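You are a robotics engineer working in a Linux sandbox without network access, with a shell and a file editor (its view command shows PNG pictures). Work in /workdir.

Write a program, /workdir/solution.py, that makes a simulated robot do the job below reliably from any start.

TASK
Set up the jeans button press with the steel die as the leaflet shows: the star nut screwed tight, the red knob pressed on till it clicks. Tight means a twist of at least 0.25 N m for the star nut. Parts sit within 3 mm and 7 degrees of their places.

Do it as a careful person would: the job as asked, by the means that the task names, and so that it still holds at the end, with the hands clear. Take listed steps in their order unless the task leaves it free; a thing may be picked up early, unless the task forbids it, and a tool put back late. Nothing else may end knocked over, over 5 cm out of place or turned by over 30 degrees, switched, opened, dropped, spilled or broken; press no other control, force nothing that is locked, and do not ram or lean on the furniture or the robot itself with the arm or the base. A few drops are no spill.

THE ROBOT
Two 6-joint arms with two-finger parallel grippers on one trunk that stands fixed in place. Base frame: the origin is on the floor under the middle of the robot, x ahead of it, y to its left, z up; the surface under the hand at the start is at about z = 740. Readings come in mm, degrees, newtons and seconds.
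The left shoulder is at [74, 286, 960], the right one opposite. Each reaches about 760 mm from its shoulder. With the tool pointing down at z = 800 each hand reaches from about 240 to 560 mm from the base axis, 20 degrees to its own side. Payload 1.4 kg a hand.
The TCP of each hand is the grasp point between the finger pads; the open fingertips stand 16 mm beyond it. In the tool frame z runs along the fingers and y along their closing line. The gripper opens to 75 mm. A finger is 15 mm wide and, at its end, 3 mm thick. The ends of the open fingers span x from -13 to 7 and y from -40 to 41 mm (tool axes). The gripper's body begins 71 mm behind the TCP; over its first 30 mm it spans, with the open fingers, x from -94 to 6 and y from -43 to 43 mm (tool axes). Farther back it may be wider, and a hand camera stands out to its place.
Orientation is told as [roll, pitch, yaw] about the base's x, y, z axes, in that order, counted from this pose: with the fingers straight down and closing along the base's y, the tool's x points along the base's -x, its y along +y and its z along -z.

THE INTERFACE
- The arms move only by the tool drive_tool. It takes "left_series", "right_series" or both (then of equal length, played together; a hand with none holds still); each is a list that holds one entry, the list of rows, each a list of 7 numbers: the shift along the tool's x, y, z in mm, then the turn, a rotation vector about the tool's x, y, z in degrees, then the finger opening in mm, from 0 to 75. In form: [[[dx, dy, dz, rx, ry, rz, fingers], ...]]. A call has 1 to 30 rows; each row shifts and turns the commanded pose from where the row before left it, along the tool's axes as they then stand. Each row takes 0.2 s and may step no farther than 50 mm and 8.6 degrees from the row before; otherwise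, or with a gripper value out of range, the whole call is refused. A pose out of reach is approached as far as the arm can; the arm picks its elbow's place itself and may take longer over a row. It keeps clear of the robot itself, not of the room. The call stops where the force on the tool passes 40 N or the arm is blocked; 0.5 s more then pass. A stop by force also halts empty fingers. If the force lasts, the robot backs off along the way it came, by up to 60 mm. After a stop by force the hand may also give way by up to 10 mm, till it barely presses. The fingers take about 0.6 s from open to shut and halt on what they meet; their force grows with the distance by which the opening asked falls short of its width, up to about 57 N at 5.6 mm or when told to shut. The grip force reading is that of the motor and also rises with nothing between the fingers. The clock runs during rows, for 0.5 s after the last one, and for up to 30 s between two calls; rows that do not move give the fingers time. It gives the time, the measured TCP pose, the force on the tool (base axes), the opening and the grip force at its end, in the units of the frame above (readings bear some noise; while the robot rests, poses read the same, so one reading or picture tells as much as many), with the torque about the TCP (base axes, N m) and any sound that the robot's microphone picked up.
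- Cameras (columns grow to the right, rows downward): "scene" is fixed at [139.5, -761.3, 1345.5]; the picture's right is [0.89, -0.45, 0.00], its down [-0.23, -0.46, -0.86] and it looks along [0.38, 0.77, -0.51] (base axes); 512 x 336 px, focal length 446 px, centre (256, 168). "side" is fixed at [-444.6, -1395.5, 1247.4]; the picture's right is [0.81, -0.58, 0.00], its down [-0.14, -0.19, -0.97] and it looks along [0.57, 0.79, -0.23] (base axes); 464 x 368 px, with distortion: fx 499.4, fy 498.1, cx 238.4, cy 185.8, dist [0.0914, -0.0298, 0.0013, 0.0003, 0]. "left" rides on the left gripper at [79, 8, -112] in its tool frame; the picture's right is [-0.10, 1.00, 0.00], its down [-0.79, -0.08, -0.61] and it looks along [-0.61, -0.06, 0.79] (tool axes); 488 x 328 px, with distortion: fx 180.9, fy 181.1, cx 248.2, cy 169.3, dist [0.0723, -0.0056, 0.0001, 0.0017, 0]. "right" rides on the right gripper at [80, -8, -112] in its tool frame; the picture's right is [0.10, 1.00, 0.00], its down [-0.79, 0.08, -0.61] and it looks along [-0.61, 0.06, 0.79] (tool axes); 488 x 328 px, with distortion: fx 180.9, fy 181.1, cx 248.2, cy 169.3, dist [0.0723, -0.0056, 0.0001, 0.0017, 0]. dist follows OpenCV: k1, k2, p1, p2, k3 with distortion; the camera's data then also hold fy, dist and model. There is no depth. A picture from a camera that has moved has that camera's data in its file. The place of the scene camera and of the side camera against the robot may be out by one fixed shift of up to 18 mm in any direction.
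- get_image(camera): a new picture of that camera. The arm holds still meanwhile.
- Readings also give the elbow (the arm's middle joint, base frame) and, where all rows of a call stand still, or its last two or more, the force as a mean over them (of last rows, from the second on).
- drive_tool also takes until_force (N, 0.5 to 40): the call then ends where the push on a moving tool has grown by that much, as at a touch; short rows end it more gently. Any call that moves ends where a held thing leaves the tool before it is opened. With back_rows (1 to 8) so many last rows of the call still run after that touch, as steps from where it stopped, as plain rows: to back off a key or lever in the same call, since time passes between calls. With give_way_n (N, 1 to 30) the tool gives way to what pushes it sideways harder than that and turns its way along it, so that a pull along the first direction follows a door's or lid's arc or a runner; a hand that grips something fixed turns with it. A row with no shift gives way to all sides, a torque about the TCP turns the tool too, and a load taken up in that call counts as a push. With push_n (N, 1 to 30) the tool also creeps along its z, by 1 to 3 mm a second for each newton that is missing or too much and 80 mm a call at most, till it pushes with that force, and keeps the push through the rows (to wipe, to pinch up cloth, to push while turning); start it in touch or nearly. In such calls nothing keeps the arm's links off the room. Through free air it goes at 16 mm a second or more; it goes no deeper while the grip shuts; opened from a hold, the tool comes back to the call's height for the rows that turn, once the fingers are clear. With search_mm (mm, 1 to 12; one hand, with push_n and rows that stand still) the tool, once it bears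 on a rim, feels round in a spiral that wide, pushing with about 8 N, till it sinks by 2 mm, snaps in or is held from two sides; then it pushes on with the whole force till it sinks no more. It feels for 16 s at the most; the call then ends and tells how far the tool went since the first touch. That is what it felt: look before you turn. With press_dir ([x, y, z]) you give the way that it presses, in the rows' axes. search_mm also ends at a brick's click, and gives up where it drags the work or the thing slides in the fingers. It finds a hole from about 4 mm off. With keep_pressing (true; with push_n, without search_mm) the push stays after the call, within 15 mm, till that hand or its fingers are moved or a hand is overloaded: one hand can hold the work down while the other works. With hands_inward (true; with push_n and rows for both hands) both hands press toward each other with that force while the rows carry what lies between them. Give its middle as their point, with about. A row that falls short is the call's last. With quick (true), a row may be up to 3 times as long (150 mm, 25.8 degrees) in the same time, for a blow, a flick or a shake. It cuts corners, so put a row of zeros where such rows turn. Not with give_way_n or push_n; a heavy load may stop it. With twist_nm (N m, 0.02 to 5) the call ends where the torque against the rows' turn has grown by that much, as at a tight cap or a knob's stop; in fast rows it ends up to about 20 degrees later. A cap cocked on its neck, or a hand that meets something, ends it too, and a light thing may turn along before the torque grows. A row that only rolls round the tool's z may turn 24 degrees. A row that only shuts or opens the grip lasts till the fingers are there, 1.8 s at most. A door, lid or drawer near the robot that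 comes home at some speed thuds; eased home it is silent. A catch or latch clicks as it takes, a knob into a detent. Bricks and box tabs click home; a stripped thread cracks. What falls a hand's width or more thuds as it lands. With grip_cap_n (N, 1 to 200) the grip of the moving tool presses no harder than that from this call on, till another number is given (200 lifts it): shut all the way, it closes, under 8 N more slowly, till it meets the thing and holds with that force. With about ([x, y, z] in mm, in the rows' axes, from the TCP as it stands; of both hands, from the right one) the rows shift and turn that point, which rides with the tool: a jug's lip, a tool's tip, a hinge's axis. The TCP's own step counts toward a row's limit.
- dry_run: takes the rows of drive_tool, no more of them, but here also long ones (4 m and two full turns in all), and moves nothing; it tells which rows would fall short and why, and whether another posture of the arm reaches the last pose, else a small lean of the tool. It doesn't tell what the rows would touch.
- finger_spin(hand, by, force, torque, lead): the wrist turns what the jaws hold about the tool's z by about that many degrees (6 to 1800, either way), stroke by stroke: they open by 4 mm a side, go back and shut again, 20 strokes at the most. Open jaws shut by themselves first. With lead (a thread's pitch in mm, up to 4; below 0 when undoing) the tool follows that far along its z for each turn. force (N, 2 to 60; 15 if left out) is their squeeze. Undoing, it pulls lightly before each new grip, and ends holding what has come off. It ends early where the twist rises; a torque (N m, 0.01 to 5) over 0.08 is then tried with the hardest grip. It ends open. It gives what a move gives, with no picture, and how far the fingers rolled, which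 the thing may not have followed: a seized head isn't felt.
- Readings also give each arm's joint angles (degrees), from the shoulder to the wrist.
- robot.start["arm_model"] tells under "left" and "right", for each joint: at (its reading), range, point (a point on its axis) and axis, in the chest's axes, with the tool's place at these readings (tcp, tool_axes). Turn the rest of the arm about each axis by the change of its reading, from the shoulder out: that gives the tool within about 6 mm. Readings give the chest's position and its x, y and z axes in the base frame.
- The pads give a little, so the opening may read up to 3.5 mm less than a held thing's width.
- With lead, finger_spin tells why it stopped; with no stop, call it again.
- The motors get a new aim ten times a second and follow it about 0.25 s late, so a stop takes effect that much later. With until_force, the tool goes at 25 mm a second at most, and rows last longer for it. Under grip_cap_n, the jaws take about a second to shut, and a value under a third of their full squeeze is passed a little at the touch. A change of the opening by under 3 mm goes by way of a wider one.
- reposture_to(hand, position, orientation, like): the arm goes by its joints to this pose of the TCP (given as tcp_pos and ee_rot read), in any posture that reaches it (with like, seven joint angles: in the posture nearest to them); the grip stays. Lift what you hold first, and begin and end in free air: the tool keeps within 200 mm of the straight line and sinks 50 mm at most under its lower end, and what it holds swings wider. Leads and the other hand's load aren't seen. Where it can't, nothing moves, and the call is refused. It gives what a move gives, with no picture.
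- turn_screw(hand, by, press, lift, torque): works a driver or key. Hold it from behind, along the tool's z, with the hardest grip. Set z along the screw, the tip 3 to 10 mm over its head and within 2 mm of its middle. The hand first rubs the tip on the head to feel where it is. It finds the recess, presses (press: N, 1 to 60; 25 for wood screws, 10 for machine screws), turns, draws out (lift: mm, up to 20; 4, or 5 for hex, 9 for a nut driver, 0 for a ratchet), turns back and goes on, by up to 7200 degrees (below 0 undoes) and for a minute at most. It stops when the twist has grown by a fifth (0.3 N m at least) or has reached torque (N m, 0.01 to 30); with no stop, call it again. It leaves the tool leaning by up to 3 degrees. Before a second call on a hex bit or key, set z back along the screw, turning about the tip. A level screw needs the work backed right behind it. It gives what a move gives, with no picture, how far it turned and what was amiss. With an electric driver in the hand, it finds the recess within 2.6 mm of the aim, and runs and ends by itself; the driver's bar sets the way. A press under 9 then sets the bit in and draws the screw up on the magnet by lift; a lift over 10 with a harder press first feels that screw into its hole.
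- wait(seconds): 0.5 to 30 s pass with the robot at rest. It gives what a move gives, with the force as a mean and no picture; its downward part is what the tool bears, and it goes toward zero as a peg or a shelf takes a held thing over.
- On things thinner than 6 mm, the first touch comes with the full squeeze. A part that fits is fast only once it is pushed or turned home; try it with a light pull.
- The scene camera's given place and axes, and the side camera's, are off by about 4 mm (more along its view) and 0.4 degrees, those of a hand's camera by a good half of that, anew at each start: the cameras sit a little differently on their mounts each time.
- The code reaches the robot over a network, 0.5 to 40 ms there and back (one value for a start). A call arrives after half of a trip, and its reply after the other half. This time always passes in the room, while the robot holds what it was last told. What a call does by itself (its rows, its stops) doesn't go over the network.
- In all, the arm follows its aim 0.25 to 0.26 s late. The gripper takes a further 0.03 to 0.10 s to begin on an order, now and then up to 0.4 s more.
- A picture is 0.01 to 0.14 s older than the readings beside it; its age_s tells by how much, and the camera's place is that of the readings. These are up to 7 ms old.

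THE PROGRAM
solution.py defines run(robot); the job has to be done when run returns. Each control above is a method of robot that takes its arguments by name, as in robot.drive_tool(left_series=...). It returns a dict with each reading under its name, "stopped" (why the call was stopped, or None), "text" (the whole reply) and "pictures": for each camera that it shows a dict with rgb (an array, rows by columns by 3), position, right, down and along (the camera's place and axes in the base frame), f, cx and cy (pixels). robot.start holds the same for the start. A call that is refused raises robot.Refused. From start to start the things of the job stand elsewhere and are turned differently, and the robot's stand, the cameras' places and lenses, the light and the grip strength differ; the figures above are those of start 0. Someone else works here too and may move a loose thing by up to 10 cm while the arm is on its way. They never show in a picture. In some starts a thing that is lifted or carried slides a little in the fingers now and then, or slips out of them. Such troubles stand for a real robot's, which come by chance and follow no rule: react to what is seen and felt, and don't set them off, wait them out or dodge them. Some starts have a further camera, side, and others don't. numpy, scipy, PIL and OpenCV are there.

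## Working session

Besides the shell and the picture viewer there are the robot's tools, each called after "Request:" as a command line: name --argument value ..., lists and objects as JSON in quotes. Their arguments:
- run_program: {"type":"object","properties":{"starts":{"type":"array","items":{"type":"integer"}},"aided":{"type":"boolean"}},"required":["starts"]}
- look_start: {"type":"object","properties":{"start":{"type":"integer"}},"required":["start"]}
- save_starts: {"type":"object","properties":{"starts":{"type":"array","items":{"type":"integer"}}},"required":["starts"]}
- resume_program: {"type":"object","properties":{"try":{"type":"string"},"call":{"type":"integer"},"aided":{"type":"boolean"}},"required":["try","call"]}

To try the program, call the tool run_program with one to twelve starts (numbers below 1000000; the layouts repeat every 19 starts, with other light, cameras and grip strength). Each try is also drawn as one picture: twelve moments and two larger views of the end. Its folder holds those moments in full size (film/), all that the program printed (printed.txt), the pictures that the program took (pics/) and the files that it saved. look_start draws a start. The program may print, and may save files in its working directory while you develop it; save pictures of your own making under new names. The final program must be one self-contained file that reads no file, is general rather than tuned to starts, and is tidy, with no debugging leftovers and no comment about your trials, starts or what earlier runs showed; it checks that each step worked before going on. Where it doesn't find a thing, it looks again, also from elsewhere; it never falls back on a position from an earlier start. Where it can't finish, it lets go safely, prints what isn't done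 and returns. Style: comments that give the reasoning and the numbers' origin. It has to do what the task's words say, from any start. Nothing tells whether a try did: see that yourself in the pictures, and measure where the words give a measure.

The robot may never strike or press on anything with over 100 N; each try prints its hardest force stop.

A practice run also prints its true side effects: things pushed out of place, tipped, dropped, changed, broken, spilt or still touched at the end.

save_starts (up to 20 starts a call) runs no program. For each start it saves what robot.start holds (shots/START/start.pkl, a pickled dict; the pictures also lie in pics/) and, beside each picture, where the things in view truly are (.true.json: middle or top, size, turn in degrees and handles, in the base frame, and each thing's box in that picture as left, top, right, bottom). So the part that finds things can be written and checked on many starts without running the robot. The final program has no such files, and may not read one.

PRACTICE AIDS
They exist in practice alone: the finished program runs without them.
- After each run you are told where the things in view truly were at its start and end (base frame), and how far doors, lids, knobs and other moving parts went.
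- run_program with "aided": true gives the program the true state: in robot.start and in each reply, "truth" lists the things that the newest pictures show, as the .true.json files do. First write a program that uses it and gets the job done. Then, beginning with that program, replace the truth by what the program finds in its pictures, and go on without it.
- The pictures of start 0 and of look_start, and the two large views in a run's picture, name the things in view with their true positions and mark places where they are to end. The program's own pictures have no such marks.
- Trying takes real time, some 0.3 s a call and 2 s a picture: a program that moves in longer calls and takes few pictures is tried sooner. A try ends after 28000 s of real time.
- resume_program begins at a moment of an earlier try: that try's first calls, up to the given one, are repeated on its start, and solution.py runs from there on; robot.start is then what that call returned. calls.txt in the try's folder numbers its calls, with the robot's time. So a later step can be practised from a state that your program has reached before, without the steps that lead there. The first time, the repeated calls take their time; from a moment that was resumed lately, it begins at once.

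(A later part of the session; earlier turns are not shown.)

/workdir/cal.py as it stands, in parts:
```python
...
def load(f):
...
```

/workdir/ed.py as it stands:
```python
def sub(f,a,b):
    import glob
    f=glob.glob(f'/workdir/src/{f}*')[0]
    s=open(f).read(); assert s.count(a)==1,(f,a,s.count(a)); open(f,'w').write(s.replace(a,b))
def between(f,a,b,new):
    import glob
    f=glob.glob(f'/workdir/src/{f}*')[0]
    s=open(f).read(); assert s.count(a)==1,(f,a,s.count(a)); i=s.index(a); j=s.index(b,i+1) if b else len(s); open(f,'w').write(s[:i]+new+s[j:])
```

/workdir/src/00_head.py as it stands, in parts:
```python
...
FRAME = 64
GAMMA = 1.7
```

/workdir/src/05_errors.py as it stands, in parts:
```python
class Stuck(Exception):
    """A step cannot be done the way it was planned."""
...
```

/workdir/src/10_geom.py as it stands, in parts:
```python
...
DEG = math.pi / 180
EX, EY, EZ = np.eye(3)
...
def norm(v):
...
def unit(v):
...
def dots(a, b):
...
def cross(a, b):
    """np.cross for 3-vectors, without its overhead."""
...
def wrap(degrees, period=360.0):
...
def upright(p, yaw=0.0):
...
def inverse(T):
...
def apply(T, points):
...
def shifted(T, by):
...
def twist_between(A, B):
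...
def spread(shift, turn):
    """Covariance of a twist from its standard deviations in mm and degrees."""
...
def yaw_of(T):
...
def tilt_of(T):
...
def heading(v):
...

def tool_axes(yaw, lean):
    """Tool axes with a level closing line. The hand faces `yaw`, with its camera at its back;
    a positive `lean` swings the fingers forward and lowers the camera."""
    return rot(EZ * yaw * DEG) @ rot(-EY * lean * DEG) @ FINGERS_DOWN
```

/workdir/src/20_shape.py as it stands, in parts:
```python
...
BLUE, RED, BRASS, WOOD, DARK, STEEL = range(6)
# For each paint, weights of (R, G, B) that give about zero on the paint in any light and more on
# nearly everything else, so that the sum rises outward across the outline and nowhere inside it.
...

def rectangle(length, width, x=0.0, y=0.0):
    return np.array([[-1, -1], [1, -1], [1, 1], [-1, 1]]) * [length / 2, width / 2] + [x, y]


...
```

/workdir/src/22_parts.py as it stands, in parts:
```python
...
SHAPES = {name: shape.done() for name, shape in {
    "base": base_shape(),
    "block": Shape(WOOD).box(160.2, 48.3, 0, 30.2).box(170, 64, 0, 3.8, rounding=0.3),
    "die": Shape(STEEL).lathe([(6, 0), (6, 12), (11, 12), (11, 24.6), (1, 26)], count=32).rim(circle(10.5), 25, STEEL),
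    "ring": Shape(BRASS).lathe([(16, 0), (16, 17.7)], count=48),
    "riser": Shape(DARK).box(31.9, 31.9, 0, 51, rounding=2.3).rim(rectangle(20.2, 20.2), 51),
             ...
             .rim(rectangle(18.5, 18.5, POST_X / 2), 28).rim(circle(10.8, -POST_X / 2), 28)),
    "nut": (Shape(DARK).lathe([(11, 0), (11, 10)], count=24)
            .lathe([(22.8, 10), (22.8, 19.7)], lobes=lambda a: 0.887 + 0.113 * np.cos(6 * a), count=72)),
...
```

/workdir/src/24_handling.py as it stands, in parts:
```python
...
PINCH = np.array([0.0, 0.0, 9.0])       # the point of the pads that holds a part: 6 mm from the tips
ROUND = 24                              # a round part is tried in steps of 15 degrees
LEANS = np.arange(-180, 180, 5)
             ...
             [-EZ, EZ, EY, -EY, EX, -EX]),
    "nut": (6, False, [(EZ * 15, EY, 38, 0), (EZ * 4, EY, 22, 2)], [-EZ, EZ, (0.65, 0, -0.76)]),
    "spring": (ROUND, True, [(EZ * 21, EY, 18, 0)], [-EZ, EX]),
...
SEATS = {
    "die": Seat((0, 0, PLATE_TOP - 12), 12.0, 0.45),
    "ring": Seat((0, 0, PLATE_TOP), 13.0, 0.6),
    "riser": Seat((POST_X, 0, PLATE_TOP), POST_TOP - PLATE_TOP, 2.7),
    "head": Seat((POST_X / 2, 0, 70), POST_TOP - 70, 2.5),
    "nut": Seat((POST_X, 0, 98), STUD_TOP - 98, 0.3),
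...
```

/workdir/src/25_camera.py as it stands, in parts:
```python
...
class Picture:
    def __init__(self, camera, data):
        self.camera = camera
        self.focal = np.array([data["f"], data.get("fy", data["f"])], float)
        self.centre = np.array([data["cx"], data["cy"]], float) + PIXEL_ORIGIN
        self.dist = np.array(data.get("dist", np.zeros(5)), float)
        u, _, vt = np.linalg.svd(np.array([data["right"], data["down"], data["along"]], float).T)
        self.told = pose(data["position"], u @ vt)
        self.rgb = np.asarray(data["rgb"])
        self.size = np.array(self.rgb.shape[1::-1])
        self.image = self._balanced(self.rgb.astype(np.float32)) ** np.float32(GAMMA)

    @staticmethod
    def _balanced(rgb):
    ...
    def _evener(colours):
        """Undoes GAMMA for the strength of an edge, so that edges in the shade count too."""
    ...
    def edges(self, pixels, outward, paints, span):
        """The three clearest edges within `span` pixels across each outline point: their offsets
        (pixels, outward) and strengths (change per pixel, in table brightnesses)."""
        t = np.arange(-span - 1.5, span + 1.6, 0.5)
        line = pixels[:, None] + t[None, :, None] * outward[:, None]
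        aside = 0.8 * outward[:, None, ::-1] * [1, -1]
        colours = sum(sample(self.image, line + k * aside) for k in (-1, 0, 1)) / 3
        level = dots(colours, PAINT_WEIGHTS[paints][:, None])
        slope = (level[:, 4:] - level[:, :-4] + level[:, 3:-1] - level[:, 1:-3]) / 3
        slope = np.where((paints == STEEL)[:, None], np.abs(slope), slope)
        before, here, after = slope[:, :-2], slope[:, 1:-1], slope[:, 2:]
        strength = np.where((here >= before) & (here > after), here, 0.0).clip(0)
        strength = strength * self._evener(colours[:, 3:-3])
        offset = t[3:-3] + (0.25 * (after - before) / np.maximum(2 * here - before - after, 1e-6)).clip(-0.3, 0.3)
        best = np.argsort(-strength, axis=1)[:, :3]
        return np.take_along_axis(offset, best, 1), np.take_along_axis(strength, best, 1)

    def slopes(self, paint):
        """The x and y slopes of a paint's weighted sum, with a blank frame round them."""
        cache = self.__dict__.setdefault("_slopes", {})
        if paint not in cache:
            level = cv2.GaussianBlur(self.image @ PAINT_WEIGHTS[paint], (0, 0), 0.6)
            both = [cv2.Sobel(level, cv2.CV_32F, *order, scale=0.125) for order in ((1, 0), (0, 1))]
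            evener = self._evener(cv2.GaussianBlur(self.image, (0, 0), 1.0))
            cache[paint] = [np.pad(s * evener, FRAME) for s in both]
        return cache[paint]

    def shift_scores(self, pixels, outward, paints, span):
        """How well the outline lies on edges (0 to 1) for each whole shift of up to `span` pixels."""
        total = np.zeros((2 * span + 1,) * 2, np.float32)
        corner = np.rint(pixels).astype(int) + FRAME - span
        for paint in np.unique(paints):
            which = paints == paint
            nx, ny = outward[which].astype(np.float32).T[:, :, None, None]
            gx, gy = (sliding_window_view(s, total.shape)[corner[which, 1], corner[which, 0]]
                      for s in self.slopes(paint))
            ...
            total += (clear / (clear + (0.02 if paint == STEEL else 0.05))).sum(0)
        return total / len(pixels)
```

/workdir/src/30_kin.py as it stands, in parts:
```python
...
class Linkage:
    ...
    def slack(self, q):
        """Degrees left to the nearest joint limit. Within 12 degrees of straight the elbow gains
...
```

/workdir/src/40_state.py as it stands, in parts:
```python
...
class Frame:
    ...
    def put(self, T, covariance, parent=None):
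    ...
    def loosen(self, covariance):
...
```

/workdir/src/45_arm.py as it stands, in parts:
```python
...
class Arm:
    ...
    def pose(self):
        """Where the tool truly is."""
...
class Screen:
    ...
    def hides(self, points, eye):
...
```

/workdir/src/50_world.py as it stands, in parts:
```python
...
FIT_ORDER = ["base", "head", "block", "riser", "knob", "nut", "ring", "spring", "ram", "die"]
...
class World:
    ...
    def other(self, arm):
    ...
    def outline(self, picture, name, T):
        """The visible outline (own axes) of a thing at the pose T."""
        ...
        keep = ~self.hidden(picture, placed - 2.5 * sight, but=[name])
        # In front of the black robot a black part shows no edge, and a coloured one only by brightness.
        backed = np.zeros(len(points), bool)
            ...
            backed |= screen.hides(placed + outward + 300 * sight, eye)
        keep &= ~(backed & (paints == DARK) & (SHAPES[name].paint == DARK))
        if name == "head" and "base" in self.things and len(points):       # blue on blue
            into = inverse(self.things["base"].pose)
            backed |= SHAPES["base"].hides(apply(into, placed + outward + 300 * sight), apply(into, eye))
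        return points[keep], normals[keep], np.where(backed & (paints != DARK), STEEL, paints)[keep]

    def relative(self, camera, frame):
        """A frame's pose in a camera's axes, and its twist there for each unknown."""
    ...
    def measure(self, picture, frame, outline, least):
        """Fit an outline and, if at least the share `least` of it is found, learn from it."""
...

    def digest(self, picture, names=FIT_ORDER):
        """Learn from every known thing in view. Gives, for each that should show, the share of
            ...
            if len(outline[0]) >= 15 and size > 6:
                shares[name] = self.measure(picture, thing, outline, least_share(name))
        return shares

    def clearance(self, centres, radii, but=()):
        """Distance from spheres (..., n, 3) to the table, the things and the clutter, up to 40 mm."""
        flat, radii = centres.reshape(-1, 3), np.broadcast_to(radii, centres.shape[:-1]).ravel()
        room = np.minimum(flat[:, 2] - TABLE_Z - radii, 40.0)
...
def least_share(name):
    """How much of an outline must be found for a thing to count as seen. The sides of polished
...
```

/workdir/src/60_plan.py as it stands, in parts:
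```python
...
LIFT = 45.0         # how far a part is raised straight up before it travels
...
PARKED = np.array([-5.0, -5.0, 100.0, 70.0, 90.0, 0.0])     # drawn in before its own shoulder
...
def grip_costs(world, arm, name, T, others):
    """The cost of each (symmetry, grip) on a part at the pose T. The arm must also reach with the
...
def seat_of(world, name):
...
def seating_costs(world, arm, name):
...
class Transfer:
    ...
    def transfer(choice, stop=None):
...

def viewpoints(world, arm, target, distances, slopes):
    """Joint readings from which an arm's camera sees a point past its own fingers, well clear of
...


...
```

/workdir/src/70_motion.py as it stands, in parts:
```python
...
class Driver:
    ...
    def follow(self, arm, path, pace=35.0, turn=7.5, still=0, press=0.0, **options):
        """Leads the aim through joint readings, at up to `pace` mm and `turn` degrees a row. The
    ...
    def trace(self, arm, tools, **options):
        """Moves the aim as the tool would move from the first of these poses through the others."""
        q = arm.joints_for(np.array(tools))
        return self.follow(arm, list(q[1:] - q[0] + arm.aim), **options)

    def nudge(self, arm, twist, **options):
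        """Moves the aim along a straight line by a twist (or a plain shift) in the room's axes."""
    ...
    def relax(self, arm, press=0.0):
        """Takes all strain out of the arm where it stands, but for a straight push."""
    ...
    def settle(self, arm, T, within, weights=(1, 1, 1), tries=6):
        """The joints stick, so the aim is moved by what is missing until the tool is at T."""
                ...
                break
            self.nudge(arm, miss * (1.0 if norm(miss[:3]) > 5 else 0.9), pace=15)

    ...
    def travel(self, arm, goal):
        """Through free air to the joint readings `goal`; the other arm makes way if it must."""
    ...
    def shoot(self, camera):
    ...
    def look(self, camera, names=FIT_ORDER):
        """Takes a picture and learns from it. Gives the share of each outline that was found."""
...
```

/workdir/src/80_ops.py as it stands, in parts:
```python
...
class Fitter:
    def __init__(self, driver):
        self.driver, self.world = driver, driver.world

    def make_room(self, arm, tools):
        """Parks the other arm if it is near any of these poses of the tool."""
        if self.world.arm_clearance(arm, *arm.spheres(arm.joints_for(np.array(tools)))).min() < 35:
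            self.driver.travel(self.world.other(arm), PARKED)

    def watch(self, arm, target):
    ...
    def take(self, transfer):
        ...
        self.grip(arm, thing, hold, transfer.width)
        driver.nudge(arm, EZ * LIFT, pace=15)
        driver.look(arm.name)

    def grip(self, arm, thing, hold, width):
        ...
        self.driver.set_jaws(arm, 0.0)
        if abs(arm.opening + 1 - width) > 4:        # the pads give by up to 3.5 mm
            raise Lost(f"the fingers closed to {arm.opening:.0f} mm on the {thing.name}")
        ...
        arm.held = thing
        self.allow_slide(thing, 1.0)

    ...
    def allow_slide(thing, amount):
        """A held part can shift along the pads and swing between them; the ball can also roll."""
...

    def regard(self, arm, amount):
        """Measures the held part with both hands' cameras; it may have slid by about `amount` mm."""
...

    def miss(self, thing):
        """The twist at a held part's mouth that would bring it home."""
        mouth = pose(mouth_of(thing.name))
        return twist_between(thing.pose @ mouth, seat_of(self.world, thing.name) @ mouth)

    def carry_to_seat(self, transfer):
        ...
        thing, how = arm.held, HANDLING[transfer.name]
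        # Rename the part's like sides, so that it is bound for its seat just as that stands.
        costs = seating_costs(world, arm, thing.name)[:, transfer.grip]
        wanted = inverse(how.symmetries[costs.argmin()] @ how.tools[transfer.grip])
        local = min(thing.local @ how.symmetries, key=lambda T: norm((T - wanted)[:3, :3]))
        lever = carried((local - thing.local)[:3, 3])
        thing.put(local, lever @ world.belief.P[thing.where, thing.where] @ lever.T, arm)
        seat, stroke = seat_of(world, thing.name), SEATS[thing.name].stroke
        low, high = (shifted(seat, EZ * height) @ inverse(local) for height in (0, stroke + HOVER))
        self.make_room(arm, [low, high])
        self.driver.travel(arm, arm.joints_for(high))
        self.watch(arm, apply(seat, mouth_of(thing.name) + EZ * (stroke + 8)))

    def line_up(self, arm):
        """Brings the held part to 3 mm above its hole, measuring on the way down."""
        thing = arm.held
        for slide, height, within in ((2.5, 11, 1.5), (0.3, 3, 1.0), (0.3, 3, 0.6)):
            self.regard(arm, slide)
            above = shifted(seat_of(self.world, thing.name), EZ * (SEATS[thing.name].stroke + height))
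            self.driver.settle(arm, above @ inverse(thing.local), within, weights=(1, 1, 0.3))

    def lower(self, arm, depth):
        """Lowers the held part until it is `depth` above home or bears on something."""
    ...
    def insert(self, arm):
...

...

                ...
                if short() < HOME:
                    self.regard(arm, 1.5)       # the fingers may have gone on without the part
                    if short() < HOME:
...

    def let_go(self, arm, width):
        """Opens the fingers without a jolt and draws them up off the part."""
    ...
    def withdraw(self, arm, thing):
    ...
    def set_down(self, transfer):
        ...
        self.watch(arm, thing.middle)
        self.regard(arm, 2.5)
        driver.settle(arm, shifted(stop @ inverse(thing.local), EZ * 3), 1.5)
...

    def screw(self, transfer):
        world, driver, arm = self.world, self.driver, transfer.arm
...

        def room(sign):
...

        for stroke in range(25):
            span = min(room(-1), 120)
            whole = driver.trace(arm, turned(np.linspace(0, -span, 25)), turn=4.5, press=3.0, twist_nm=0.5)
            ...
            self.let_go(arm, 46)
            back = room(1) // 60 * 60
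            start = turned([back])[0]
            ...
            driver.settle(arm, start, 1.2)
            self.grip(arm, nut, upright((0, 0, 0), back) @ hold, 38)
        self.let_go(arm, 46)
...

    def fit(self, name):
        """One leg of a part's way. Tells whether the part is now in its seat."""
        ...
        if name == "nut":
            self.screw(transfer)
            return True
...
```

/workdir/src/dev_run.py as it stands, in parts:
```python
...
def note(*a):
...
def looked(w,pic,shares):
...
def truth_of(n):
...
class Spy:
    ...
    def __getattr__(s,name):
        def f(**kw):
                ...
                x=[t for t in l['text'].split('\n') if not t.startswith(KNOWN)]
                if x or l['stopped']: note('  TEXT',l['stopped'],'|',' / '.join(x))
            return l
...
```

View /workdir/v/a.png

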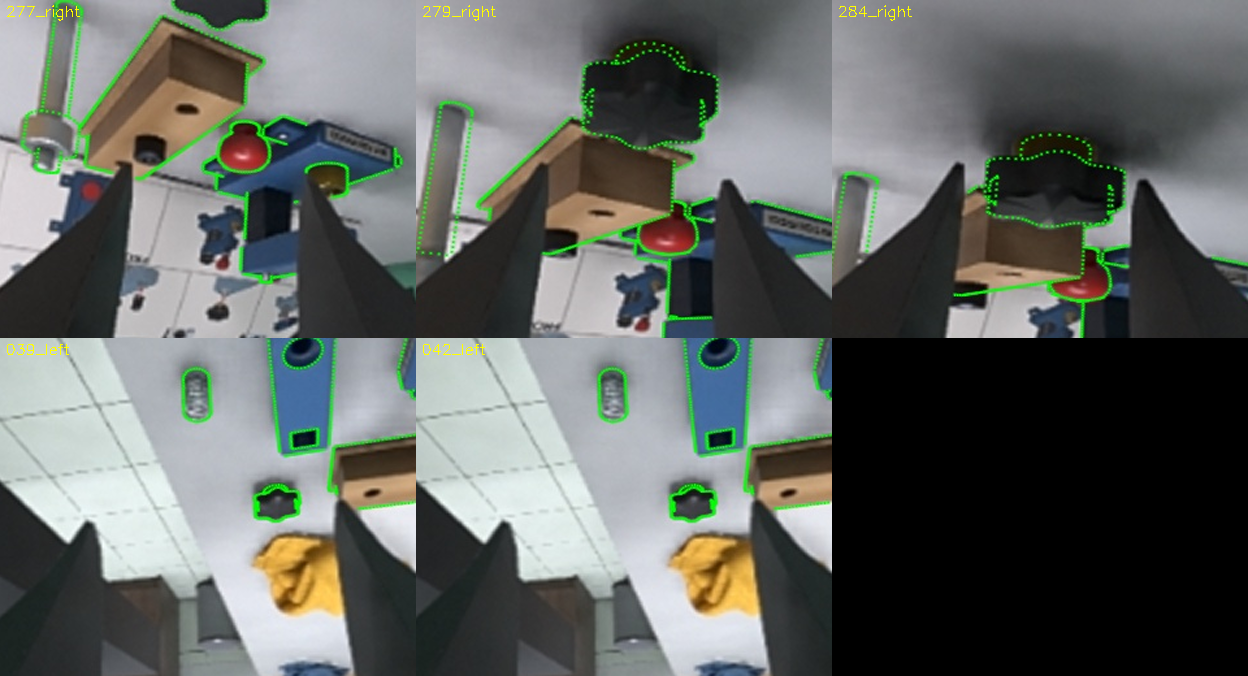

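```bash
cd /workdir; python3 - <<'E'
from ed import *
sub('24_','"nut": (6, False, [(EZ * 15, EY, 38, 0)','"nut": (ROUND, False, [(EZ * 15, EY, 44, 0)')
sub('22_','[(11, 0), (11, 10)], count=24','[(11, 0), (11, 10)], paint=BRASS, count=24')
sub('80_','''driver.world

''','''driver.world
        self.spin = 0.0         # how the part in hand is to stand in its seat, of the ways that are alike

    def seat(self, name):
        return seat_of(self.world, name) @ upright((0, 0, 0), self.spin)

''')
sub('80_','thing.pose @ mouth, seat_of(self.world, thing.name)','thing.pose @ mouth, self.seat(thing.name)')
sub('80_','shifted(seat_of(self.world, thing.name)','shifted(self.seat(thing.name)')
between('80_',"        # Rename the part's like sides","        low, high = ",'''        costs = seating_costs(world, arm, thing.name)[:, transfer.grip]
        placed = how.symmetries[costs.argmin()] @ how.tools[transfer.grip] @ thing.local
        if placed[2, 2] < 0:        # it is the same upside down, so call its other end the foot
            flip = how.symmetries[-1]
            placed = placed @ flip
            thing.put(thing.local @ flip, spread(0.3, 0.3), arm)
        self.spin = yaw_of(min(how.symmetries, key=lambda T: norm((T - placed)[:3, :3])))
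        seat, stroke = self.seat(thing.name), SEATS[thing.name].stroke
''')
sub('80_','@ inverse(local) for height','@ inverse(thing.local) for height')
sub('80_','room(1) // 60 * 60','min(room(1), 130)')
sub('80_','min(room(-1), 120)','min(room(-1), 130)')
sub('80_','@ hold, 38)','@ hold, 44)')
sub('50_','''                shares[name] = self.measure(picture, thing, outline, least_share(name))
''','''                shares[name] = self.measure(picture, thing, outline, least_share(name))
                if thing.parent is None and name != "base":
                    # A loose thing creeps a little, and a poor fit may mean that its place is wrong.
                    doubt = 0.1 if shares[name] >= least_share(name) else 0.8
                    thing.loosen(spread([doubt, doubt, 0], [0, 0, doubt]))
''')
E
python3 build.py x1
```

```text
1670 lines
```

Request:
run_program --starts '[8,1]' --aided true

```text
start 8: the program ran to its end; ended at 188 s after 152 calls; force stops 0; side effects: press ring is still touched; picture: runs/009_start8/film.png
truly, at the start (base frame, mm): steel die middle [469.0, -226.0, 753.0], turned 140.0 degrees; guide ring middle [477.0, 110.0, 749.0], turned -89.0 degrees; square riser middle [448.0, 186.0, 765.0], turned -39.0 degrees; press head middle [367.0, -43.0, 754.0], turned -178.0 degrees; return spring middle [299.0, -38.0, 754.0], turned -78.0 degrees; ram middle [422.0, -239.0, 783.0], turned 102.0 degrees; star nut middle [345.0, -191.0, 750.0], turned 56.0 degrees; palm knob middle [476.0, -92.0, 756.0], turned 170.0 degrees; eyelet die middle [480.0, -165.0, 771.0], turned -90.0 degrees; die block middle [480.0, -165.0, 755.0], turned -90.0 degrees; yellow t-shirt middle [406.0, -387.0, 761.0], its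 own corners (two of the hem, then the upper outer ends) [[339.0, -349.0, 742.0], [456.0, -472.0, 742.0], [464.0, -439.0, 780.0], [356.0, -282.0, 741.0]], the middle of its top edge [503.0, -406.0, 744.0], 24% lying open
truly, at the end (base frame, mm): steel die middle [465.0, -20.0, 761.0], turned -151.0 degrees; guide ring middle [274.0, 124.0, 752.0], turned -88.0 degrees; square riser middle [448.0, 186.0, 765.0], turned -39.0 degrees; press head middle [367.0, -43.0, 754.0], turned -178.0 degrees; return spring middle [299.0, -38.0, 754.0], turned -78.0 degrees; ram middle [422.0, -239.0, 783.0], turned 102.0 degrees; star nut middle [345.0, -191.0, 750.0], turned 56.0 degrees; palm knob middle [476.0, -92.0, 756.0], turned 170.0 degrees; eyelet die middle [480.0, -165.0, 771.0], turned -90.0 degrees; die block middle [480.0, -165.0, 755.0], turned -90.0 degrees; yellow t-shirt middle [406.0, -387.0, 761.0], its own corners (two of the hem, then the upper outer ends) [[339.0, -349.0, 742.0], [456.0, -472.0, 742.0], [464.0, -439.0, 780.0], [356.0, -282.0, 741.0]], the middle of its top edge [503.0, -406.0, 744.0], 24% lying open; leaflet middle [706.0, -37.0, 873.0], turned -89.0 degrees

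start 1: the program ran to its end; ended at 602 s after 637 calls; force stops 2, the hardest at 40 N; side effects: none; picture: runs/009_start1/film.png
truly, at the start (base frame, mm): steel die middle [499.0, 414.0, 753.0], turned -114.0 degrees; guide ring middle [575.0, 388.0, 749.0], turned 46.0 degrees; square riser middle [395.0, 539.0, 765.0], turned 162.0 degrees; press head middle [251.0, 413.0, 754.0], turned 93.0 degrees; return spring middle [439.0, 75.0, 754.0], turned 11.0 degrees; ram middle [414.0, 159.0, 783.0], turned 150.0 degrees; star nut middle [316.0, 253.0, 750.0], turned 137.0 degrees; palm knob middle [411.0, 459.0, 756.0], turned 42.0 degrees; eyelet die middle [527.0, 223.0, 771.0], turned -45.0 degrees; die block middle [527.0, 223.0, 755.0], turned -45.0 degrees; yellow t-shirt middle [631.0, 14.0, 761.0], its own corners (two of the hem, then the upper outer ends) [[558.0, -7.0, 742.0], [726.0, -11.0, 742.0], [709.0, 18.0, 780.0], [521.0, 52.0, 741.0]], the middle of its top edge [713.0, 69.0, 744.0], 24% lying open; leaflet middle [633.0, 572.0, 873.0], turned -36.0 degrees
truly, at the end (base frame, mm): steel die middle [413.0, 315.0, 761.0], turned -180.0 degrees; guide ring middle [414.0, 315.0, 769.0], turned 90.0 degrees; square riser middle [467.0, 369.0, 785.0], turned 135.0 degrees; press head middle [440.0, 342.0, 823.0], turned -45.0 degrees; return spring middle [439.0, 75.0, 754.0], turned 11.0 degrees; ram middle [414.0, 159.0, 783.0], turned 150.0 degrees; star nut middle [467.0, 368.0, 851.0], turned 87.0 degrees; palm knob middle [411.0, 459.0, 756.0], turned 42.0 degrees; eyelet die middle [527.0, 223.0, 771.0], turned -45.0 degrees; die block middle [527.0, 223.0, 755.0], turned -45.0 degrees; leaflet middle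 [633.0, 572.0, 873.0], turned -36.0 degrees; yellow t-shirt middle [631.0, 14.0, 761.0], its own corners (two of the hem, then the upper outer ends) [[558.0, -7.0, 742.0], [726.0, -11.0, 742.0], [709.0, 18.0, 780.0], [521.0, 52.0, 741.0]], the middle of its top edge [713.0, 69.0, 744.0], 24% lying open
```

```bash
cd /workdir; for s in 8 1; do echo "--- $s"; awk '/===== nut/,0' runs/009_start$s/notes.txt | grep "EXC\|search\|=====\|REFIND\|stroke\|more\|TEXT\|pressed\|left \[" | cut -c1-210 | head -45; done
```

```text
--- 8
--- 1
[215] ===== nut
[253] pressed [ 0.2  -0.39 -6.26  0.01  0.33 -0.  ] [-1.8 -0.3  3.3]
[256] stroke 0 120 True [  0.41   0.89  -6.27   0.98   0.4  118.32] [0.5 0.1 1.8] [-0.05 -0.03  0.11] 41.1 ([467.0, 368.0, 856.0], 64.0, 0, [845.0, 866.0], 0)
[265]   TEXT stopped in row 19 (left hand): the torque grew by the amount asked; the commanded pose is now the measured one | stopped in row 19 (left hand): the torque grew by the amount asked; the commanded po
[266] stroke 1 130 False [  -0.09    0.18   -6.6    -1.53    0.12 -171.82] [0.1 0.5 0.5] [-0.22  0.11 -0.06] 42.9 ([467.0, 368.0, 855.0], -5.0, 0, [845.0, 866.0], 0)
[268] more 80.41 [ 0.6 -0.1  1.2] [ 0.   -0.05  0.05] 42.9 ([467.0, 368.0, 855.0], -7.0, 0, [845.0, 866.0], 0)
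[270] more 77.78 [-1.9 -0.6  1.1] [ 0.26 -0.43 -0.01] 42.9 ([467.0, 368.0, 855.0], -10.0, 0, [845.0, 866.0], 0)
[272] more 74.56 [ 1.2 -0.1  1.8] [0.11 0.08 0.08] 42.9 ([467.0, 368.0, 855.0], -13.0, 0, [845.0, 866.0], 0)
[274] more 71.6 [-0.4 -0.6  0.1] [ 0.06 -0.2   0.04] 42.9 ([467.0, 368.0, 855.0], -16.0, 0, [845.0, 866.0], 0)
[276] more 68.59 [2.4 0.5 0.7] [-0.07  0.47  0.03] 42.9 ([467.0, 368.0, 855.0], -19.0, 0, [845.0, 866.0], 0)
[278] more 65.4 [1.2 0.4 0.4] [ 0.08 -0.08  0.05] 42.9 ([467.0, 368.0, 855.0], -22.0, 0, [845.0, 866.0], 0)
[284]   TEXT stopped in row 26 (left hand): the torque grew by the amount asked; the commanded pose is now the measured one | stopped in row 26 (left hand): the torque grew by the amount asked; the commanded po
[285] stroke 2 130 False [ -0.32   0.3   -5.83   0.9   -0.49 -53.26] [-1.2  0.8  0.7] [-0.14  0.08 -0.02] 43.2 ([467.0, 368.0, 855.0], -125.0, 0, [844.0, 865.0], 0)
[287] more -38.5 [ 0.4 -0.2  0.8] [ 0.05 -0.01  0.08] 43.2 ([467.0, 368.0, 855.0], -126.0, 0, [844.0, 865.0], 0)
[289] more -41.28 [ 0.4 -0.3 -0.1] [ 0.35 -0.55  0.03] 43.2 ([467.0, 368.0, 855.0], -129.0, 0, [844.0, 865.0], 0)
[291] more -44.11 [-0.5 -1.3 -0.3] [ 0.33 -0.58  0.03] 43.2 ([467.0, 368.0, 855.0], -132.0, 0, [844.0, 865.0], 0)
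[293] more -47.33 [-1.  -0.4  0. ] [ 0.32 -0.59  0.03] 43.2 ([467.0, 368.0, 855.0], -135.0, 0, [844.0, 865.0], 0)
[295] more -50.67 [1.2 0.4 0.1] [0.02 0.18 0.1 ] 43.2 ([467.0, 368.0, 855.0], -139.0, 0, [844.0, 865.0], 0)
[297] more -53.23 [ 2.3 -0.5  0.5] [ 0.05 -0.01  0.1 ] 43.2 ([467.0, 368.0, 855.0], -141.0, 0, [844.0, 865.0], 0)
[304]   TEXT stopped in row 25 (left hand): the torque grew by the amount asked; the commanded pose is now the measured one | stopped in row 25 (left hand): the torque grew by the amount asked; the commanded po
[305] stroke 3 130 False [ 0.47 -0.12 -6.14  1.   -0.85 59.26] [-2.5  0.1 -0.1] [-0.17 -0.08 -0.05] 42.1 ([467.0, 368.0, 854.0], 122.0, 0, [844.0, 865.0], 0)
[307] more -151.6 [-1.3 -0.3 -0.8] [ 0.14 -0.07  0.06] 42.1 ([467.0, 368.0, 854.0], 120.0, 0, [844.0, 865.0], 0)
[309] more -154.49 [-1.  -0.3  1.1] [ 0.22 -0.25  0.11] 42.1 ([467.0, 368.0, 854.0], 117.0, 0, [844.0, 865.0], 0)
[311] more -157.27 [-2.3 -1.7  0.6] [ 0.51 -0.58  0.08] 42.1 ([467.0, 368.0, 854.0], 114.0, 0, [844.0, 865.0], 0)
[313] more -160.51 [-0.1 -0.9  0.2] [ 0.31 -0.34  0.03] 41.9 ([467.0, 368.0, 854.0], 111.0, 0, [844.0, 865.0], 0)
[315] more -163.02 [-1.3 -2.   0.2] [ 0.55 -0.71  0.05] 41.9 ([467.0, 368.0, 854.0], 108.0, 0, [844.0, 865.0], 0)
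[317] more -166.2 [-0.6  0.   0.1] [ 0.26 -0.41  0.07] 41.9 ([467.0, 368.0, 854.0], 105.0, 0, [844.0, 865.0], 0)
[327]   TEXT stopped in row 30 (left hand): the torque grew by the amount asked; the commanded pose is now the measured one | stopped in row 30 (left hand): the torque grew by the amount asked; the commanded po
[328] stroke 4 130 False [  -0.26   -0.18   -4.97   -0.93   -0.59 -161.41] [-0.5  1.6 -0.8] [-0.03 -0.05  0.  ] 38.9 ([467.0, 368.0, 854.0], -18.0, 0, [843.0, 864.0], 0)
[330] more 69.73 [-0.2 -0.1  0. ] [ 0.34 -0.37  0.09] 38.9 ([467.0, 368.0, 854.0], -20.0, 0, [843.0, 864.0], 0)
[332] more 67.2 [-1.6 -1.2 -0.1] [ 0.39 -0.56  0.08] 38.9 ([467.0, 368.0, 854.0], -23.0, 0, [843.0, 864.0], 0)
[334] more 64.41 [-2.1 -0.7 -0.2] [ 0.35 -0.56  0.05] 38.6 ([467.0, 368.0, 854.0], -26.0, 0, [843.0, 864.0], 0)
[336] more 60.82 [ 2.  -0.4  1.5] [0.08 0.06 0.08] 38.6 ([467.0, 368.0, 854.0], -29.0, 0, [843.0, 864.0], 0)
[338] more 58.12 [-2.3 -1.4 -0.4] [ 0.38 -0.82  0.04] 38.6 ([467.0, 368.0, 854.0], -32.0, 0, [843.0, 864.0], 0)
[340] more 55.46 [-3.5 -0.8  0.7] [ 0.32 -0.76  0.09] 38.6 ([467.0, 368.0, 854.0], -35.0, 0, [843.0, 864.0], 0)
[346] EXC Lost('the fingers closed to 39 mm on the nut')
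[352] REFIND nut {'name': 'star nut', 'centre': [467.0, 368.0, 854.0], 'size': [45.0, 39.0, 21.0], 'yaw': -34.0, 'tilt': 0, 'foot_top_z': [843.0, 864.0], 'n': 352}
[389] pressed [ 0.47  0.13 -4.11  0.18 -0.3  -0.02] [-0.8 -0.6  0. ]
[392] stroke 0 120 True [  0.13  -0.17  -4.85   0.23   0.15 118.96] [ 3.  -0.9  1.9] [0.18 0.14 0.08] 41.3 ([467.0, 368.0, 853.0], -152.0, 0, [843.0, 864.0], 0)
[400] EXC Lost('the fingers closed to 38 mm on the nut')
[406] REFIND nut {'name': 'star nut', 'centre': [467.0, 368.0, 853.0], 'size': [45.0, 39.0, 21.0], 'yaw': -152.0, 'tilt': 0, 'foot_top_z': [843.0, 864.0], 'n': 406}
[446] pressed [ 0.34 -0.23 -3.72  0.01 -0.1  -0.04] [-0.7 -0.6  0. ]
[449] stroke 0 120 True [  0.45   0.93  -4.07   1.01   0.26 119.25] [8.7 0.1 2.1] [-0.01  0.37  0.06] 40.3 ([467.0, 368.0, 853.0], 86.0, 0, [842.0, 863.0], 0)
[455] EXC Lost('the fingers closed to 38 mm on the nut')
[461] REFIND nut {'name': 'star nut', 'centre': [467.0, 368.0, 853.0], 'size': [45.0, 39.0, 21.0], 'yaw': 85.0, 'tilt': 0, 'foot_top_z': [842.0, 863.0], 'n': 461}
```

```bash
cd /workdir; awk '/===== ring/,0' runs/009_start8/notes.txt | grep -v down | cut -c1-190 | grep -v "look" | head -30;  awk '/===== ring/,0' runs/009_start8/notes.txt | grep look | sed 's/\(.*look [a-z]*\).*\(ring:[0-9.]*\).*/\1 \2/' | cut -c1-32 | tr '\n' ' '; python3 ov.py 009_start8 4 0.5 170,0,810,480 06[6-9] 07[0-9]_l 08[0-9]_l 14[4-9] 
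```

```text
[62] ===== ring
[62] plan ring 1.73
[75] grasp miss [-0.75  0.44 -0.66] left 20 [23.03 47.85 88.63 26.83 86.99 -2.37]
[80] watch 260.0 [ 0.45  0.78 -0.42] 3.2
[82] slid [ 0.52 -0.01 -0.78 -0.04  0.12  0.01] [463.4  -19.84 807.45] ([463.0, -20.0, 807.0], -90.0, 1, [798.0, 816.0], 0)
[86] slid [-0.08 -0.01  0.26 -0.03 -0.44  0.01] [466.24 -19.71 789.94] ([466.0, -20.0, 790.0], -90.0, 1, [781.0, 799.0], 0)
[90] slid [-0.   -0.    0.01 -0.   -0.    0.  ] [466.   -19.45 785.65] ([465.0, -20.0, 785.0], -90.0, 1, [776.0, 795.0], 0)
[92] slid [-0.38  0.01  0.49 -0.   -8.56  0.01] [465.35 -19.06 785.14] ([465.0, -20.0, 785.0], -90.0, 1, [776.0, 795.0], 0)
[107] pressed [ 0.43  0.08 -5.1  -0.23 -0.01 -0.07] [-8.2  5.1  3.6]
[108]   TEXT None | the left tool went since the first touch: [0.6, -0.3, -4.5]
[108] search [-2.25 -1.77 -0.72 -0.03  2.45 -3.26] [-3.7  0.9  9.6]
[111] slid [-0.91  0.01 -0.49 -0.01 -1.01  0.  ] [467.5  -20.16 771.1 ] ([467.0, -21.0, 771.0], -87.0, 7, [759.0, 783.0], 0)
[116] pressed [-2.   -0.25 -1.66  0.2   3.22 -3.34] [-7.3  2.  11.5]
[120] slid [ 0.27  0.   -0.42  0.    0.39 -0.  ] [467.05 -19.36 771.93] ([467.0, -20.0, 771.0], -87.0, 8, [759.0, 783.0], 0)
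[128] slid [-0.03  0.02  0.12  0.   -0.06 -0.  ] [313.05  97.76 753.66] ([314.0, 98.0, 752.0], -85.0, 10, [739.0, 765.0], 0)
[130] slid [ 0.84  0.03  2.33  0.01 -4.68  0.  ] [313.12  98.38 751.09] ([314.0, 98.0, 752.0], -85.0, 10, [739.0, 765.0], 0)
[131]   TEXT None | left hand out of reach, approached as far as the arm can: row 5 (row 5: the arm would meet the robot's body; short by 6.0 mm and 0.0 degrees)
[135]   TEXT None | left hand out of reach, approached as far as the arm can: row 17 (row 17: the arm would meet the robot's body; short by 14.0 mm and 0.0 degrees)
[138] slid [-0.12 -0.01  0.25  0.03  0.65 -0.  ] [469.03 -24.55 811.49] ([467.0, -23.0, 811.0], -87.0, 12, [798.0, 825.0], 0)
[141]   TEXT None | left hand out of reach, approached as far as the arm can: row 16 (row 16: the arm would meet the robot's body; short by 10.0 mm and 0.0 degrees)
[146]   TEXT None | left hand out of reach, approached as far as the arm can: row 19 (row 19: the arm would meet the robot's body; short by 6.0 mm and 0.0 degrees)
[147]   TEXT None | left hand out of reach, approached as far as the arm can: row 1 (row 1: the arm would meet the robot's body; short by 7.0 mm and 1.0 degrees)
[147] pressed [ 190.7  -143.87   17.99    4.97    6.83    0.16] [2.5 0.  3.6]
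[150] slid [-0.01 -0.   -0.02  0.    0.   -0.  ] [273.86 124.95 751.65] ([274.0, 124.0, 752.0], -88.0, 13, [739.0, 766.0], 0)
[152] slid [-0.01 -0.   -0.02  0.    0.   -0.  ] [274.1  124.75 751.56] ([274.0, 124.0, 752.0], -88.0, 13, [739.0, 766.0], 0)
[152] EXC Stuck('the ring does not show in the fingers as it was taken')
[152] cpu 8 calls 152
[65]   look left ring:0.83 [67]   look left ring:0.63 [70]   look left ring:0.59 [78]   look left ring:0.86 [81]   look left ring:0.77 [82]   look right ring:0.93 [85]   look left ring:0.46 [86]   look right ring:0.52 [89]   look left ring:0.35 [90]   look right ring:0.36 [91]   look left ring:0.44 [92]   look right ring:0.27 [110]   look left ring:0.53 [111]   look right ring:0.32 [119]   look left ring:0.51 [120]   look right ring:0.25 [127]   look left ring:0.27 [128]   look right base:0.75 blo [129]   look left ring:0.44 [130]   look right base:0.74 hea [137]   look left ring:0.41 [138]   look right ring:0.17 [149]   look left ring:0.35 [150]   look right base:0.76 blo [151]   look left ring:0.39 [152]   look right base:0.76 blo 
```

```bash
cd /workdir; cat > lg.py <<'E'
import pickle,sys,glob,numpy as np
L=pickle.load(open(sorted(glob.glob(f'runs/{sys.argv[1]}'))[0]+'/log.pkl','rb'))
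for i in range(int(sys.argv[2]),min(len(L),int(sys.argv[3])+1)):
    l=L[i]
    if l['call']!='drive_tool': continue
    h=[k for k in l['kw'] if k.endswith('series')][0][:-7]; rows=np.array(l['kw'][h+'_series'][0])
    print(i,h[0],len(rows),rows[:,:6].sum(0).round(0),l[h+'_tcp_pos'],l[h+'_ee_rot'],'F',l[h+'_force'],l[h+'_opening'])
E
python3 lg.py 009_start8 117 126; python3 ov.py 009_start8 4 1.2 360,150,620,410 081 085 089 091 082 086 090 092
```

```text
117 l 3 [ -9.  -2. -14.   0.  -2.  -0.] [468.6, -12.8, 782.6] [0.0, -9.4, -23.7] F [-3.4, 2.4, 8.9] 30.9
118 l 4 [ -4.   0. -23.   0.  -0.  -0.] [469.1, -12.6, 784.0] [0.0, -9.3, -23.8] F [-3.6, 0.6, 0.2] 30.9
121 l 2 [ -5.  -1. -28.   2.   1.   3.] [470.0, -9.9, 803.0] [-1.9, -7.1, -26.3] F [7.7, -5.7, -1.2] 30.9
122 l 1 [-2. -3. -6. -0. -1.  0.] [469.3, -8.7, 804.6] [-1.8, -7.2, -26.7] F [-7.6, 4.8, -0.7] 30.9
123 l 1 [-1. -3. -5. -0. -1. -0.] [465.4, -9.8, 808.5] [-1.7, -7.8, -26.9] F [-1.2, 2.1, -2.0] 30.9
124 l 1 [ 5. -1. -3.  0. -1. -0.] [461.9, -9.8, 810.9] [-2.0, -9.4, -27.0] F [9.6, -5.9, -1.7] 30.9
125 l 4 [42.  8.  4. -0.  1. -0.] [428.1, 17.1, 800.7] [-1.8, -8.3, -26.7] F [4.5, -3.1, -0.9] 30.9
126 l 12 [147.  28.  18.  -0.  -0.  -0.] [313.7, 103.2, 763.9] [-1.7, -8.3, -26.4] F [4.3, -2.6, -3.3] 30.9
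```

View /workdir/v/a.png

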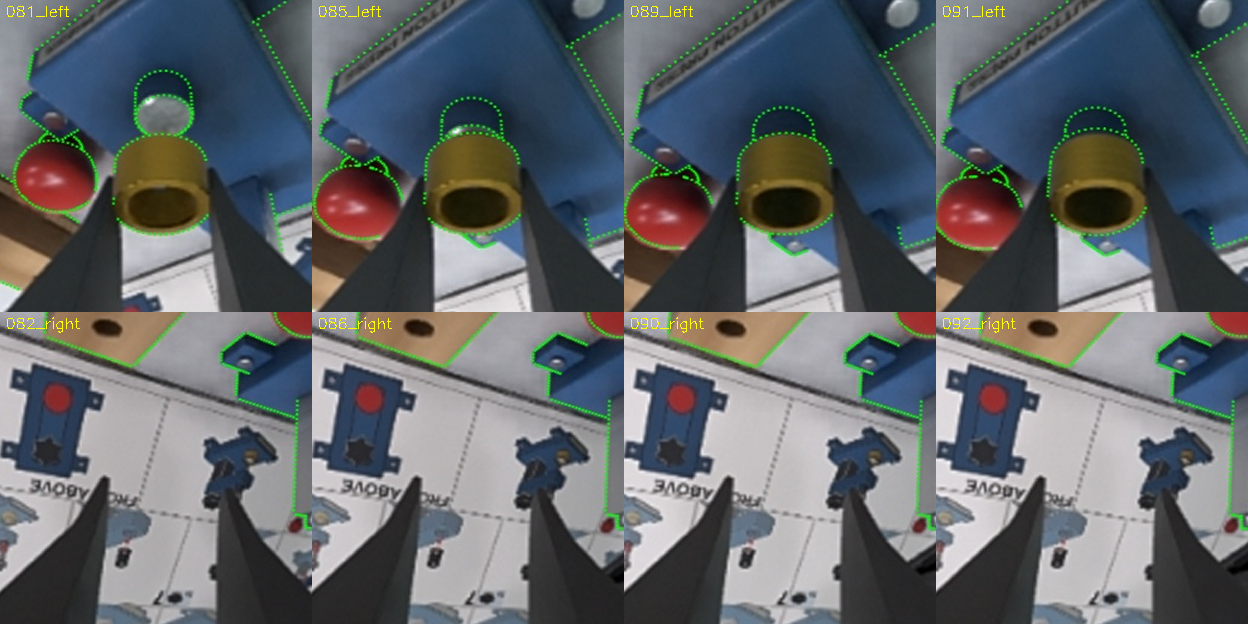

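```bash
cd /workdir; python3 - <<'E'
from ed import *
between('20_','# For each paint, weights','def rectangle','''# For each paint, two sums of (R, G, B) that rise outward across its outline. The first is about zero
# on the paint in any light and more on the pale table. The second is the paint's own colour with
# its sign turned, for dark backgrounds. Steel mirrors its surroundings: any change counts.
PAINT_WEIGHTS = np.array([[[1.25, 0, -0.25], [0.4, 0, -0.7]], [[-0.1, 0.55, 0.55], [-0.5, 0.25, 0.25]],
                          [[-0.1, 0, 1.1], [-0.6, 0, 0.6]], [[-0.4, 0, 1.4], [-0.4, 0, 0.4]],
                          [[0.3, 0.4, 0.3], [0, 0, 1]], [[0.35, 0.4, 0.25], [-0.35, -0.4, -0.25]]], np.float32)


''')
between('25_','        level = dots(colours, PAINT','        before, here','''        level = colours @ PAINT_WEIGHTS[paints].swapaxes(1, 2)
        slope = (level[:, 4:] - level[:, :-4] + level[:, 3:-1] - level[:, 1:-3]).max(2) / 3
''')
between('25_','        """The x and y slopes','    def shift_scores','''        """The x and y slopes of a paint's two sums, with a blank frame round them."""
        if paint not in self._slopes:
            smooth = cv2.GaussianBlur(self.image, (0, 0), 0.6)
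            evener = self._evener(cv2.GaussianBlur(self.image, (0, 0), 1.0))
            self._slopes[paint] = [[np.pad(cv2.Sobel(smooth @ weights, -1, *order, scale=0.125) * evener, FRAME)
                                    for order in ((1, 0), (0, 1))] for weights in PAINT_WEIGHTS[paint]]
        return self._slopes[paint]

    def on_edge(self, paint, pick, nx, ny):
        """How clearly (0 to 1) an edge with the normal (nx, ny) shows at the places that `pick`
        takes out of a framed picture."""
        clear = 0.0
        for slopes in self.slopes(paint):
            gx, gy = map(pick, slopes)
            clear = np.maximum(clear, gx * nx + gy * ny - np.abs(gx * ny - gy * nx))
        return clear / (clear + (0.02 if paint == STEEL else 0.05))

''')
between('25_','            gx, gy = (sliding','        return total / len','''            columns, rows = corner[which].T
            total += self.on_edge(paint, lambda s: sliding_window_view(s, total.shape)[rows, columns], nx, ny).sum(0)
''')
sub('25_','** np.float32(GAMMA)\n','** np.float32(GAMMA)\n        self._slopes = {}\n')
sub('50_','''        keep &= ~(backed & (paints == DARK) & (SHAPES[name].paint == DARK))
        if name == "head" and "base" in self.things and len(points):       # blue on blue
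            into = inverse(self.things["base"].pose)
            backed |= SHAPES["base"].hides(apply(into, placed + outward + 300 * sight), apply(into, eye))
        return points[keep], normals[keep], np.where(backed & (paints != DARK), STEEL, paints)[keep]
''','''        keep &= ~(backed & (paints == DARK) & (SHAPES[name].paint == DARK))
        if name == "head" and "base" in self.things and len(points):       # blue on blue differs only in shade
            into = inverse(self.things["base"].pose)
            backed = SHAPES["base"].hides(apply(into, placed + outward + 300 * sight), apply(into, eye))
            paints = np.where(backed & (paints == BLUE), STEEL, paints)
        return points[keep], normals[keep], paints[keep]
''')
sub('50_',', and a coloured one only by brightness.','.')
sub('70_','''        return self.follow(arm, list(q[1:] - q[0] + arm.aim), **options)
''','''        q = q[1:] - q[0] + arm.aim
        if arm.linkage.slack(q).min() < min(arm.linkage.slack(arm.aim) - 0.5, -4):
            raise Stuck(f"the {arm.name} arm is at the end of its reach")
        return self.follow(arm, list(q), **options)
''')
sub('70_','''            self.nudge(arm, miss * (1.0''','''            if np.abs(arm.aim - arm.q).max() > 4:       # friction accounts for about 1 degree
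                self.relax(arm)
                raise Stuck(f"something holds the {arm.name} hand back")
            self.nudge(arm, miss * (1.0''')
between('80_','    def regard(self','    def miss(self','''    def regard(self, arm):
        """Measures the held part with both hands' cameras. It counts as having slid only if that
        fits the pictures clearly better."""
        world, belief, thing = self.world, self.world.belief, arm.held
        pictures = [self.driver.shoot(each.name) for each in (arm, world.other(arm))]
        for picture in pictures:
            world.digest(picture, [name for name in FIT_ORDER if name != thing.name])
        x, P, trials = belief.x, belief.P, []
        before = thing.local  #dev
        for slide, handicap in ((0.25, 0.0), (2.5, 0.07), (7.0, 0.14)):
            belief.x, belief.P = x.copy(), P.copy()
            self.allow_slide(thing, slide)
            for picture in pictures:
                world.digest(picture, [thing.name])
            shares = [world.digest(picture, [thing.name], learn=False).get(thing.name) for picture in pictures]
            share = np.mean([share for share in shares if share is not None] or [0.0])
            trials.append((share - handicap, share, belief.x, belief.P))
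        _, share, belief.x, belief.P = max(trials, key=lambda trial: trial[0])
        note("slid", np.array([t[1] for t in trials]), twist_between(before, thing.local) * [1, 1, 1, 57, 57, 57], thing.middle, tilt_of(thing.pose), truth_of(thing.name))  #dev
        for picture in pictures:  #dev
            looked(world, picture, {})  #dev
        if share < 0.7 * least_share(thing.name):
            raise Stuck(f"the {thing.name} does not show in the fingers as it was taken")

''')
sub('50_','def digest(self, picture, names=FIT_ORDER):','def digest(self, picture, names=FIT_ORDER, learn=True):')
sub('50_','outline, least_share(name))\n                if thing.parent','outline, least_share(name) if learn else math.inf)\n                if learn and thing.parent')
sub('80_','''        for slide, height, within in ((2.5, 11, 1.5), (0.3, 3, 1.0), (0.3, 3, 0.6)):
            self.regard(arm, slide)''','''        for height, within in ((11, 1.5), (3, 0.7)):
            self.regard(arm)''')
sub('80_','self.regard(arm, 1.5)','self.regard(arm)')
sub('80_','self.regard(arm, 2.5)','self.regard(arm)')
sub('80_','''        driver.nudge(arm, EZ * LIFT, pace=15)
        driver.look(arm.name)
''','''        driver.nudge(arm, EZ * LIFT, pace=15)
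''')
sub('80_','self.allow_slide(thing, 1.0)','self.allow_slide(thing, 0.7)')
sub('80_','abs(arm.opening + 1 - width) > 4:        # the pads give by up to 3.5 mm','not 0.8 * width - 1 < arm.opening < width + 3:      # the pads give, and the nut has flutes')
between('80_','    def screw(self','    def fit(self','''    def turn_nut(self, arm, by):
        """Turns the held nut by so many degrees (clockwise below zero) about the stud, pressing
        lightly. Gives how far it went and whether it ran up against a torque."""
        driver, axis, first = self.driver, seat_of(self.world, "nut"), arm.pose

        def arc(angle):
            return [axis @ upright((0, 0, 0), a) @ inverse(axis) @ arm.pose for a in np.linspace(0, angle, 30)]

        def gone():
            return twist_between(first, arm.pose)[5] / DEG

        for _ in range(12):
            whole = driver.trace(arm, arc(by - gone()), turn=4.5, press=3.0, still=2, twist_nm=0.5)
            note("turn", whole, gone(), arm.force, arm.torque, arm.opening, truth_of("nut"))  #dev
            if whole and arm.torque[2] < 0.25:
                break
            for step in range(30):
                driver.trace(arm, arc(-3), still=2)
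                note("more", gone(), arm.force, arm.torque, arm.opening)  #dev
                if arm.torque[2] > 1.2:
                    return gone(), True
                if step > 0 and arm.torque[2] < 0.2:
                    break
            if abs(gone()) > abs(by) - 15:
                break
        return gone(), False

    def screw(self, arm):
        world, driver, nut = self.world, self.driver, arm.held
        self.line_up(arm)
        self.lower(arm, SEATS["nut"].stroke - 2)
        driver.relax(arm, press=3.0)
        note("pressed", self.miss(nut) * [1, 1, 1, 57, 57, 57], arm.force)  #dev
        driver.travel(world.other(arm), PARKED)
        seat = seat_of(world, "nut")
        outward = heading(seat[:3, 3] - arm.linkage.foot)
        start, lean, span = plan_strokes(world, arm)
        note("strokes", start, lean, span)  #dev
        total, tight = self.turn_nut(arm, -90)
        z = arm.pose[2, 3]
        driver.relax(arm, press=-4.0)
        note("pull", arm.pose[2, 3] - z, arm.force)  #dev
        while not tight and total > -2600:
            self.let_go(arm, 46)
            height = max(SEATS["nut"].stroke + total / 360 * 1.5, 0)
            now, leaning = facing(arm.pose)
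            way = np.linspace([wrap(now - outward), leaning], [wrap(start - outward), lean], 30)
            tools = [pose(seat[:3, 3] + EZ * (height + 15), tool_axes(outward + a, b)) @ pose(-PINCH) for a, b in way]
            driver.trace(arm, [arm.pose, *tools])
            driver.look(arm.name, ["base", "head", "riser", "block", "nut"])
            note("nut", total, height, self.miss(nut)[:3], truth_of("nut"))  #dev
            driver.settle(arm, tools[-1], 1.5)
            self.grip(arm, nut, inverse(nut.pose) @ tools[-1], 44)
            gone, tight = self.turn_nut(arm, -span)
            total += gone
        note("tight", total)  #dev
        self.let_go(arm, 46)
        self.withdraw(arm, nut)

''')
sub('80_','self.screw(transfer)','self.screw(arm)')
sub('10_','def tool_axes(yaw, lean):','''def facing(T):
    """The yaw and lean of a tool, as tool_axes takes them."""
    ahead = unit(cross(T[:3, 1], EZ))
    return heading(ahead), math.atan2(T[:3, 2] @ ahead, -T[2, 2]) / DEG


def tool_axes(yaw, lean):''')
sub('60_','def viewpoints(','''def plan_strokes(world, arm):
    """The yaw at which a stroke on the nut begins, the hand's lean and the stroke's angle. The stud
    is out of reach for an upright hand, so the leaning hand swings round it."""
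    seat = seat_of(world, "nut")
    costs = grip_costs(world, arm, "nut", seat, [shifted(seat, EZ * SEATS["nut"].stroke)])[:, :len(LEANS)]
    # The worst posture along each stroke, and a cost for the many new grips that short strokes need.
    totals = np.array([np.max([np.roll(costs, k, 0) for k in range(steps + 1)], 0) + 60 / steps
                       for steps in range(1, 11)])
    steps, start, lean = np.unravel_index(totals.argmin(), totals.shape)
    return yaw_of(seat) + start * 360 / ROUND, LEANS[lean], (steps + 1) * 360 / ROUND


def viewpoints(''')
sub('dev_run',"note('  TEXT',l['stopped'],'|',' / '.join(x))","note('  TEXT',' / '.join(x).replace('; the commanded pose is now the measured one',' (reset)'))")
E
python3 build.py x1
```

```text
1729 lines
```

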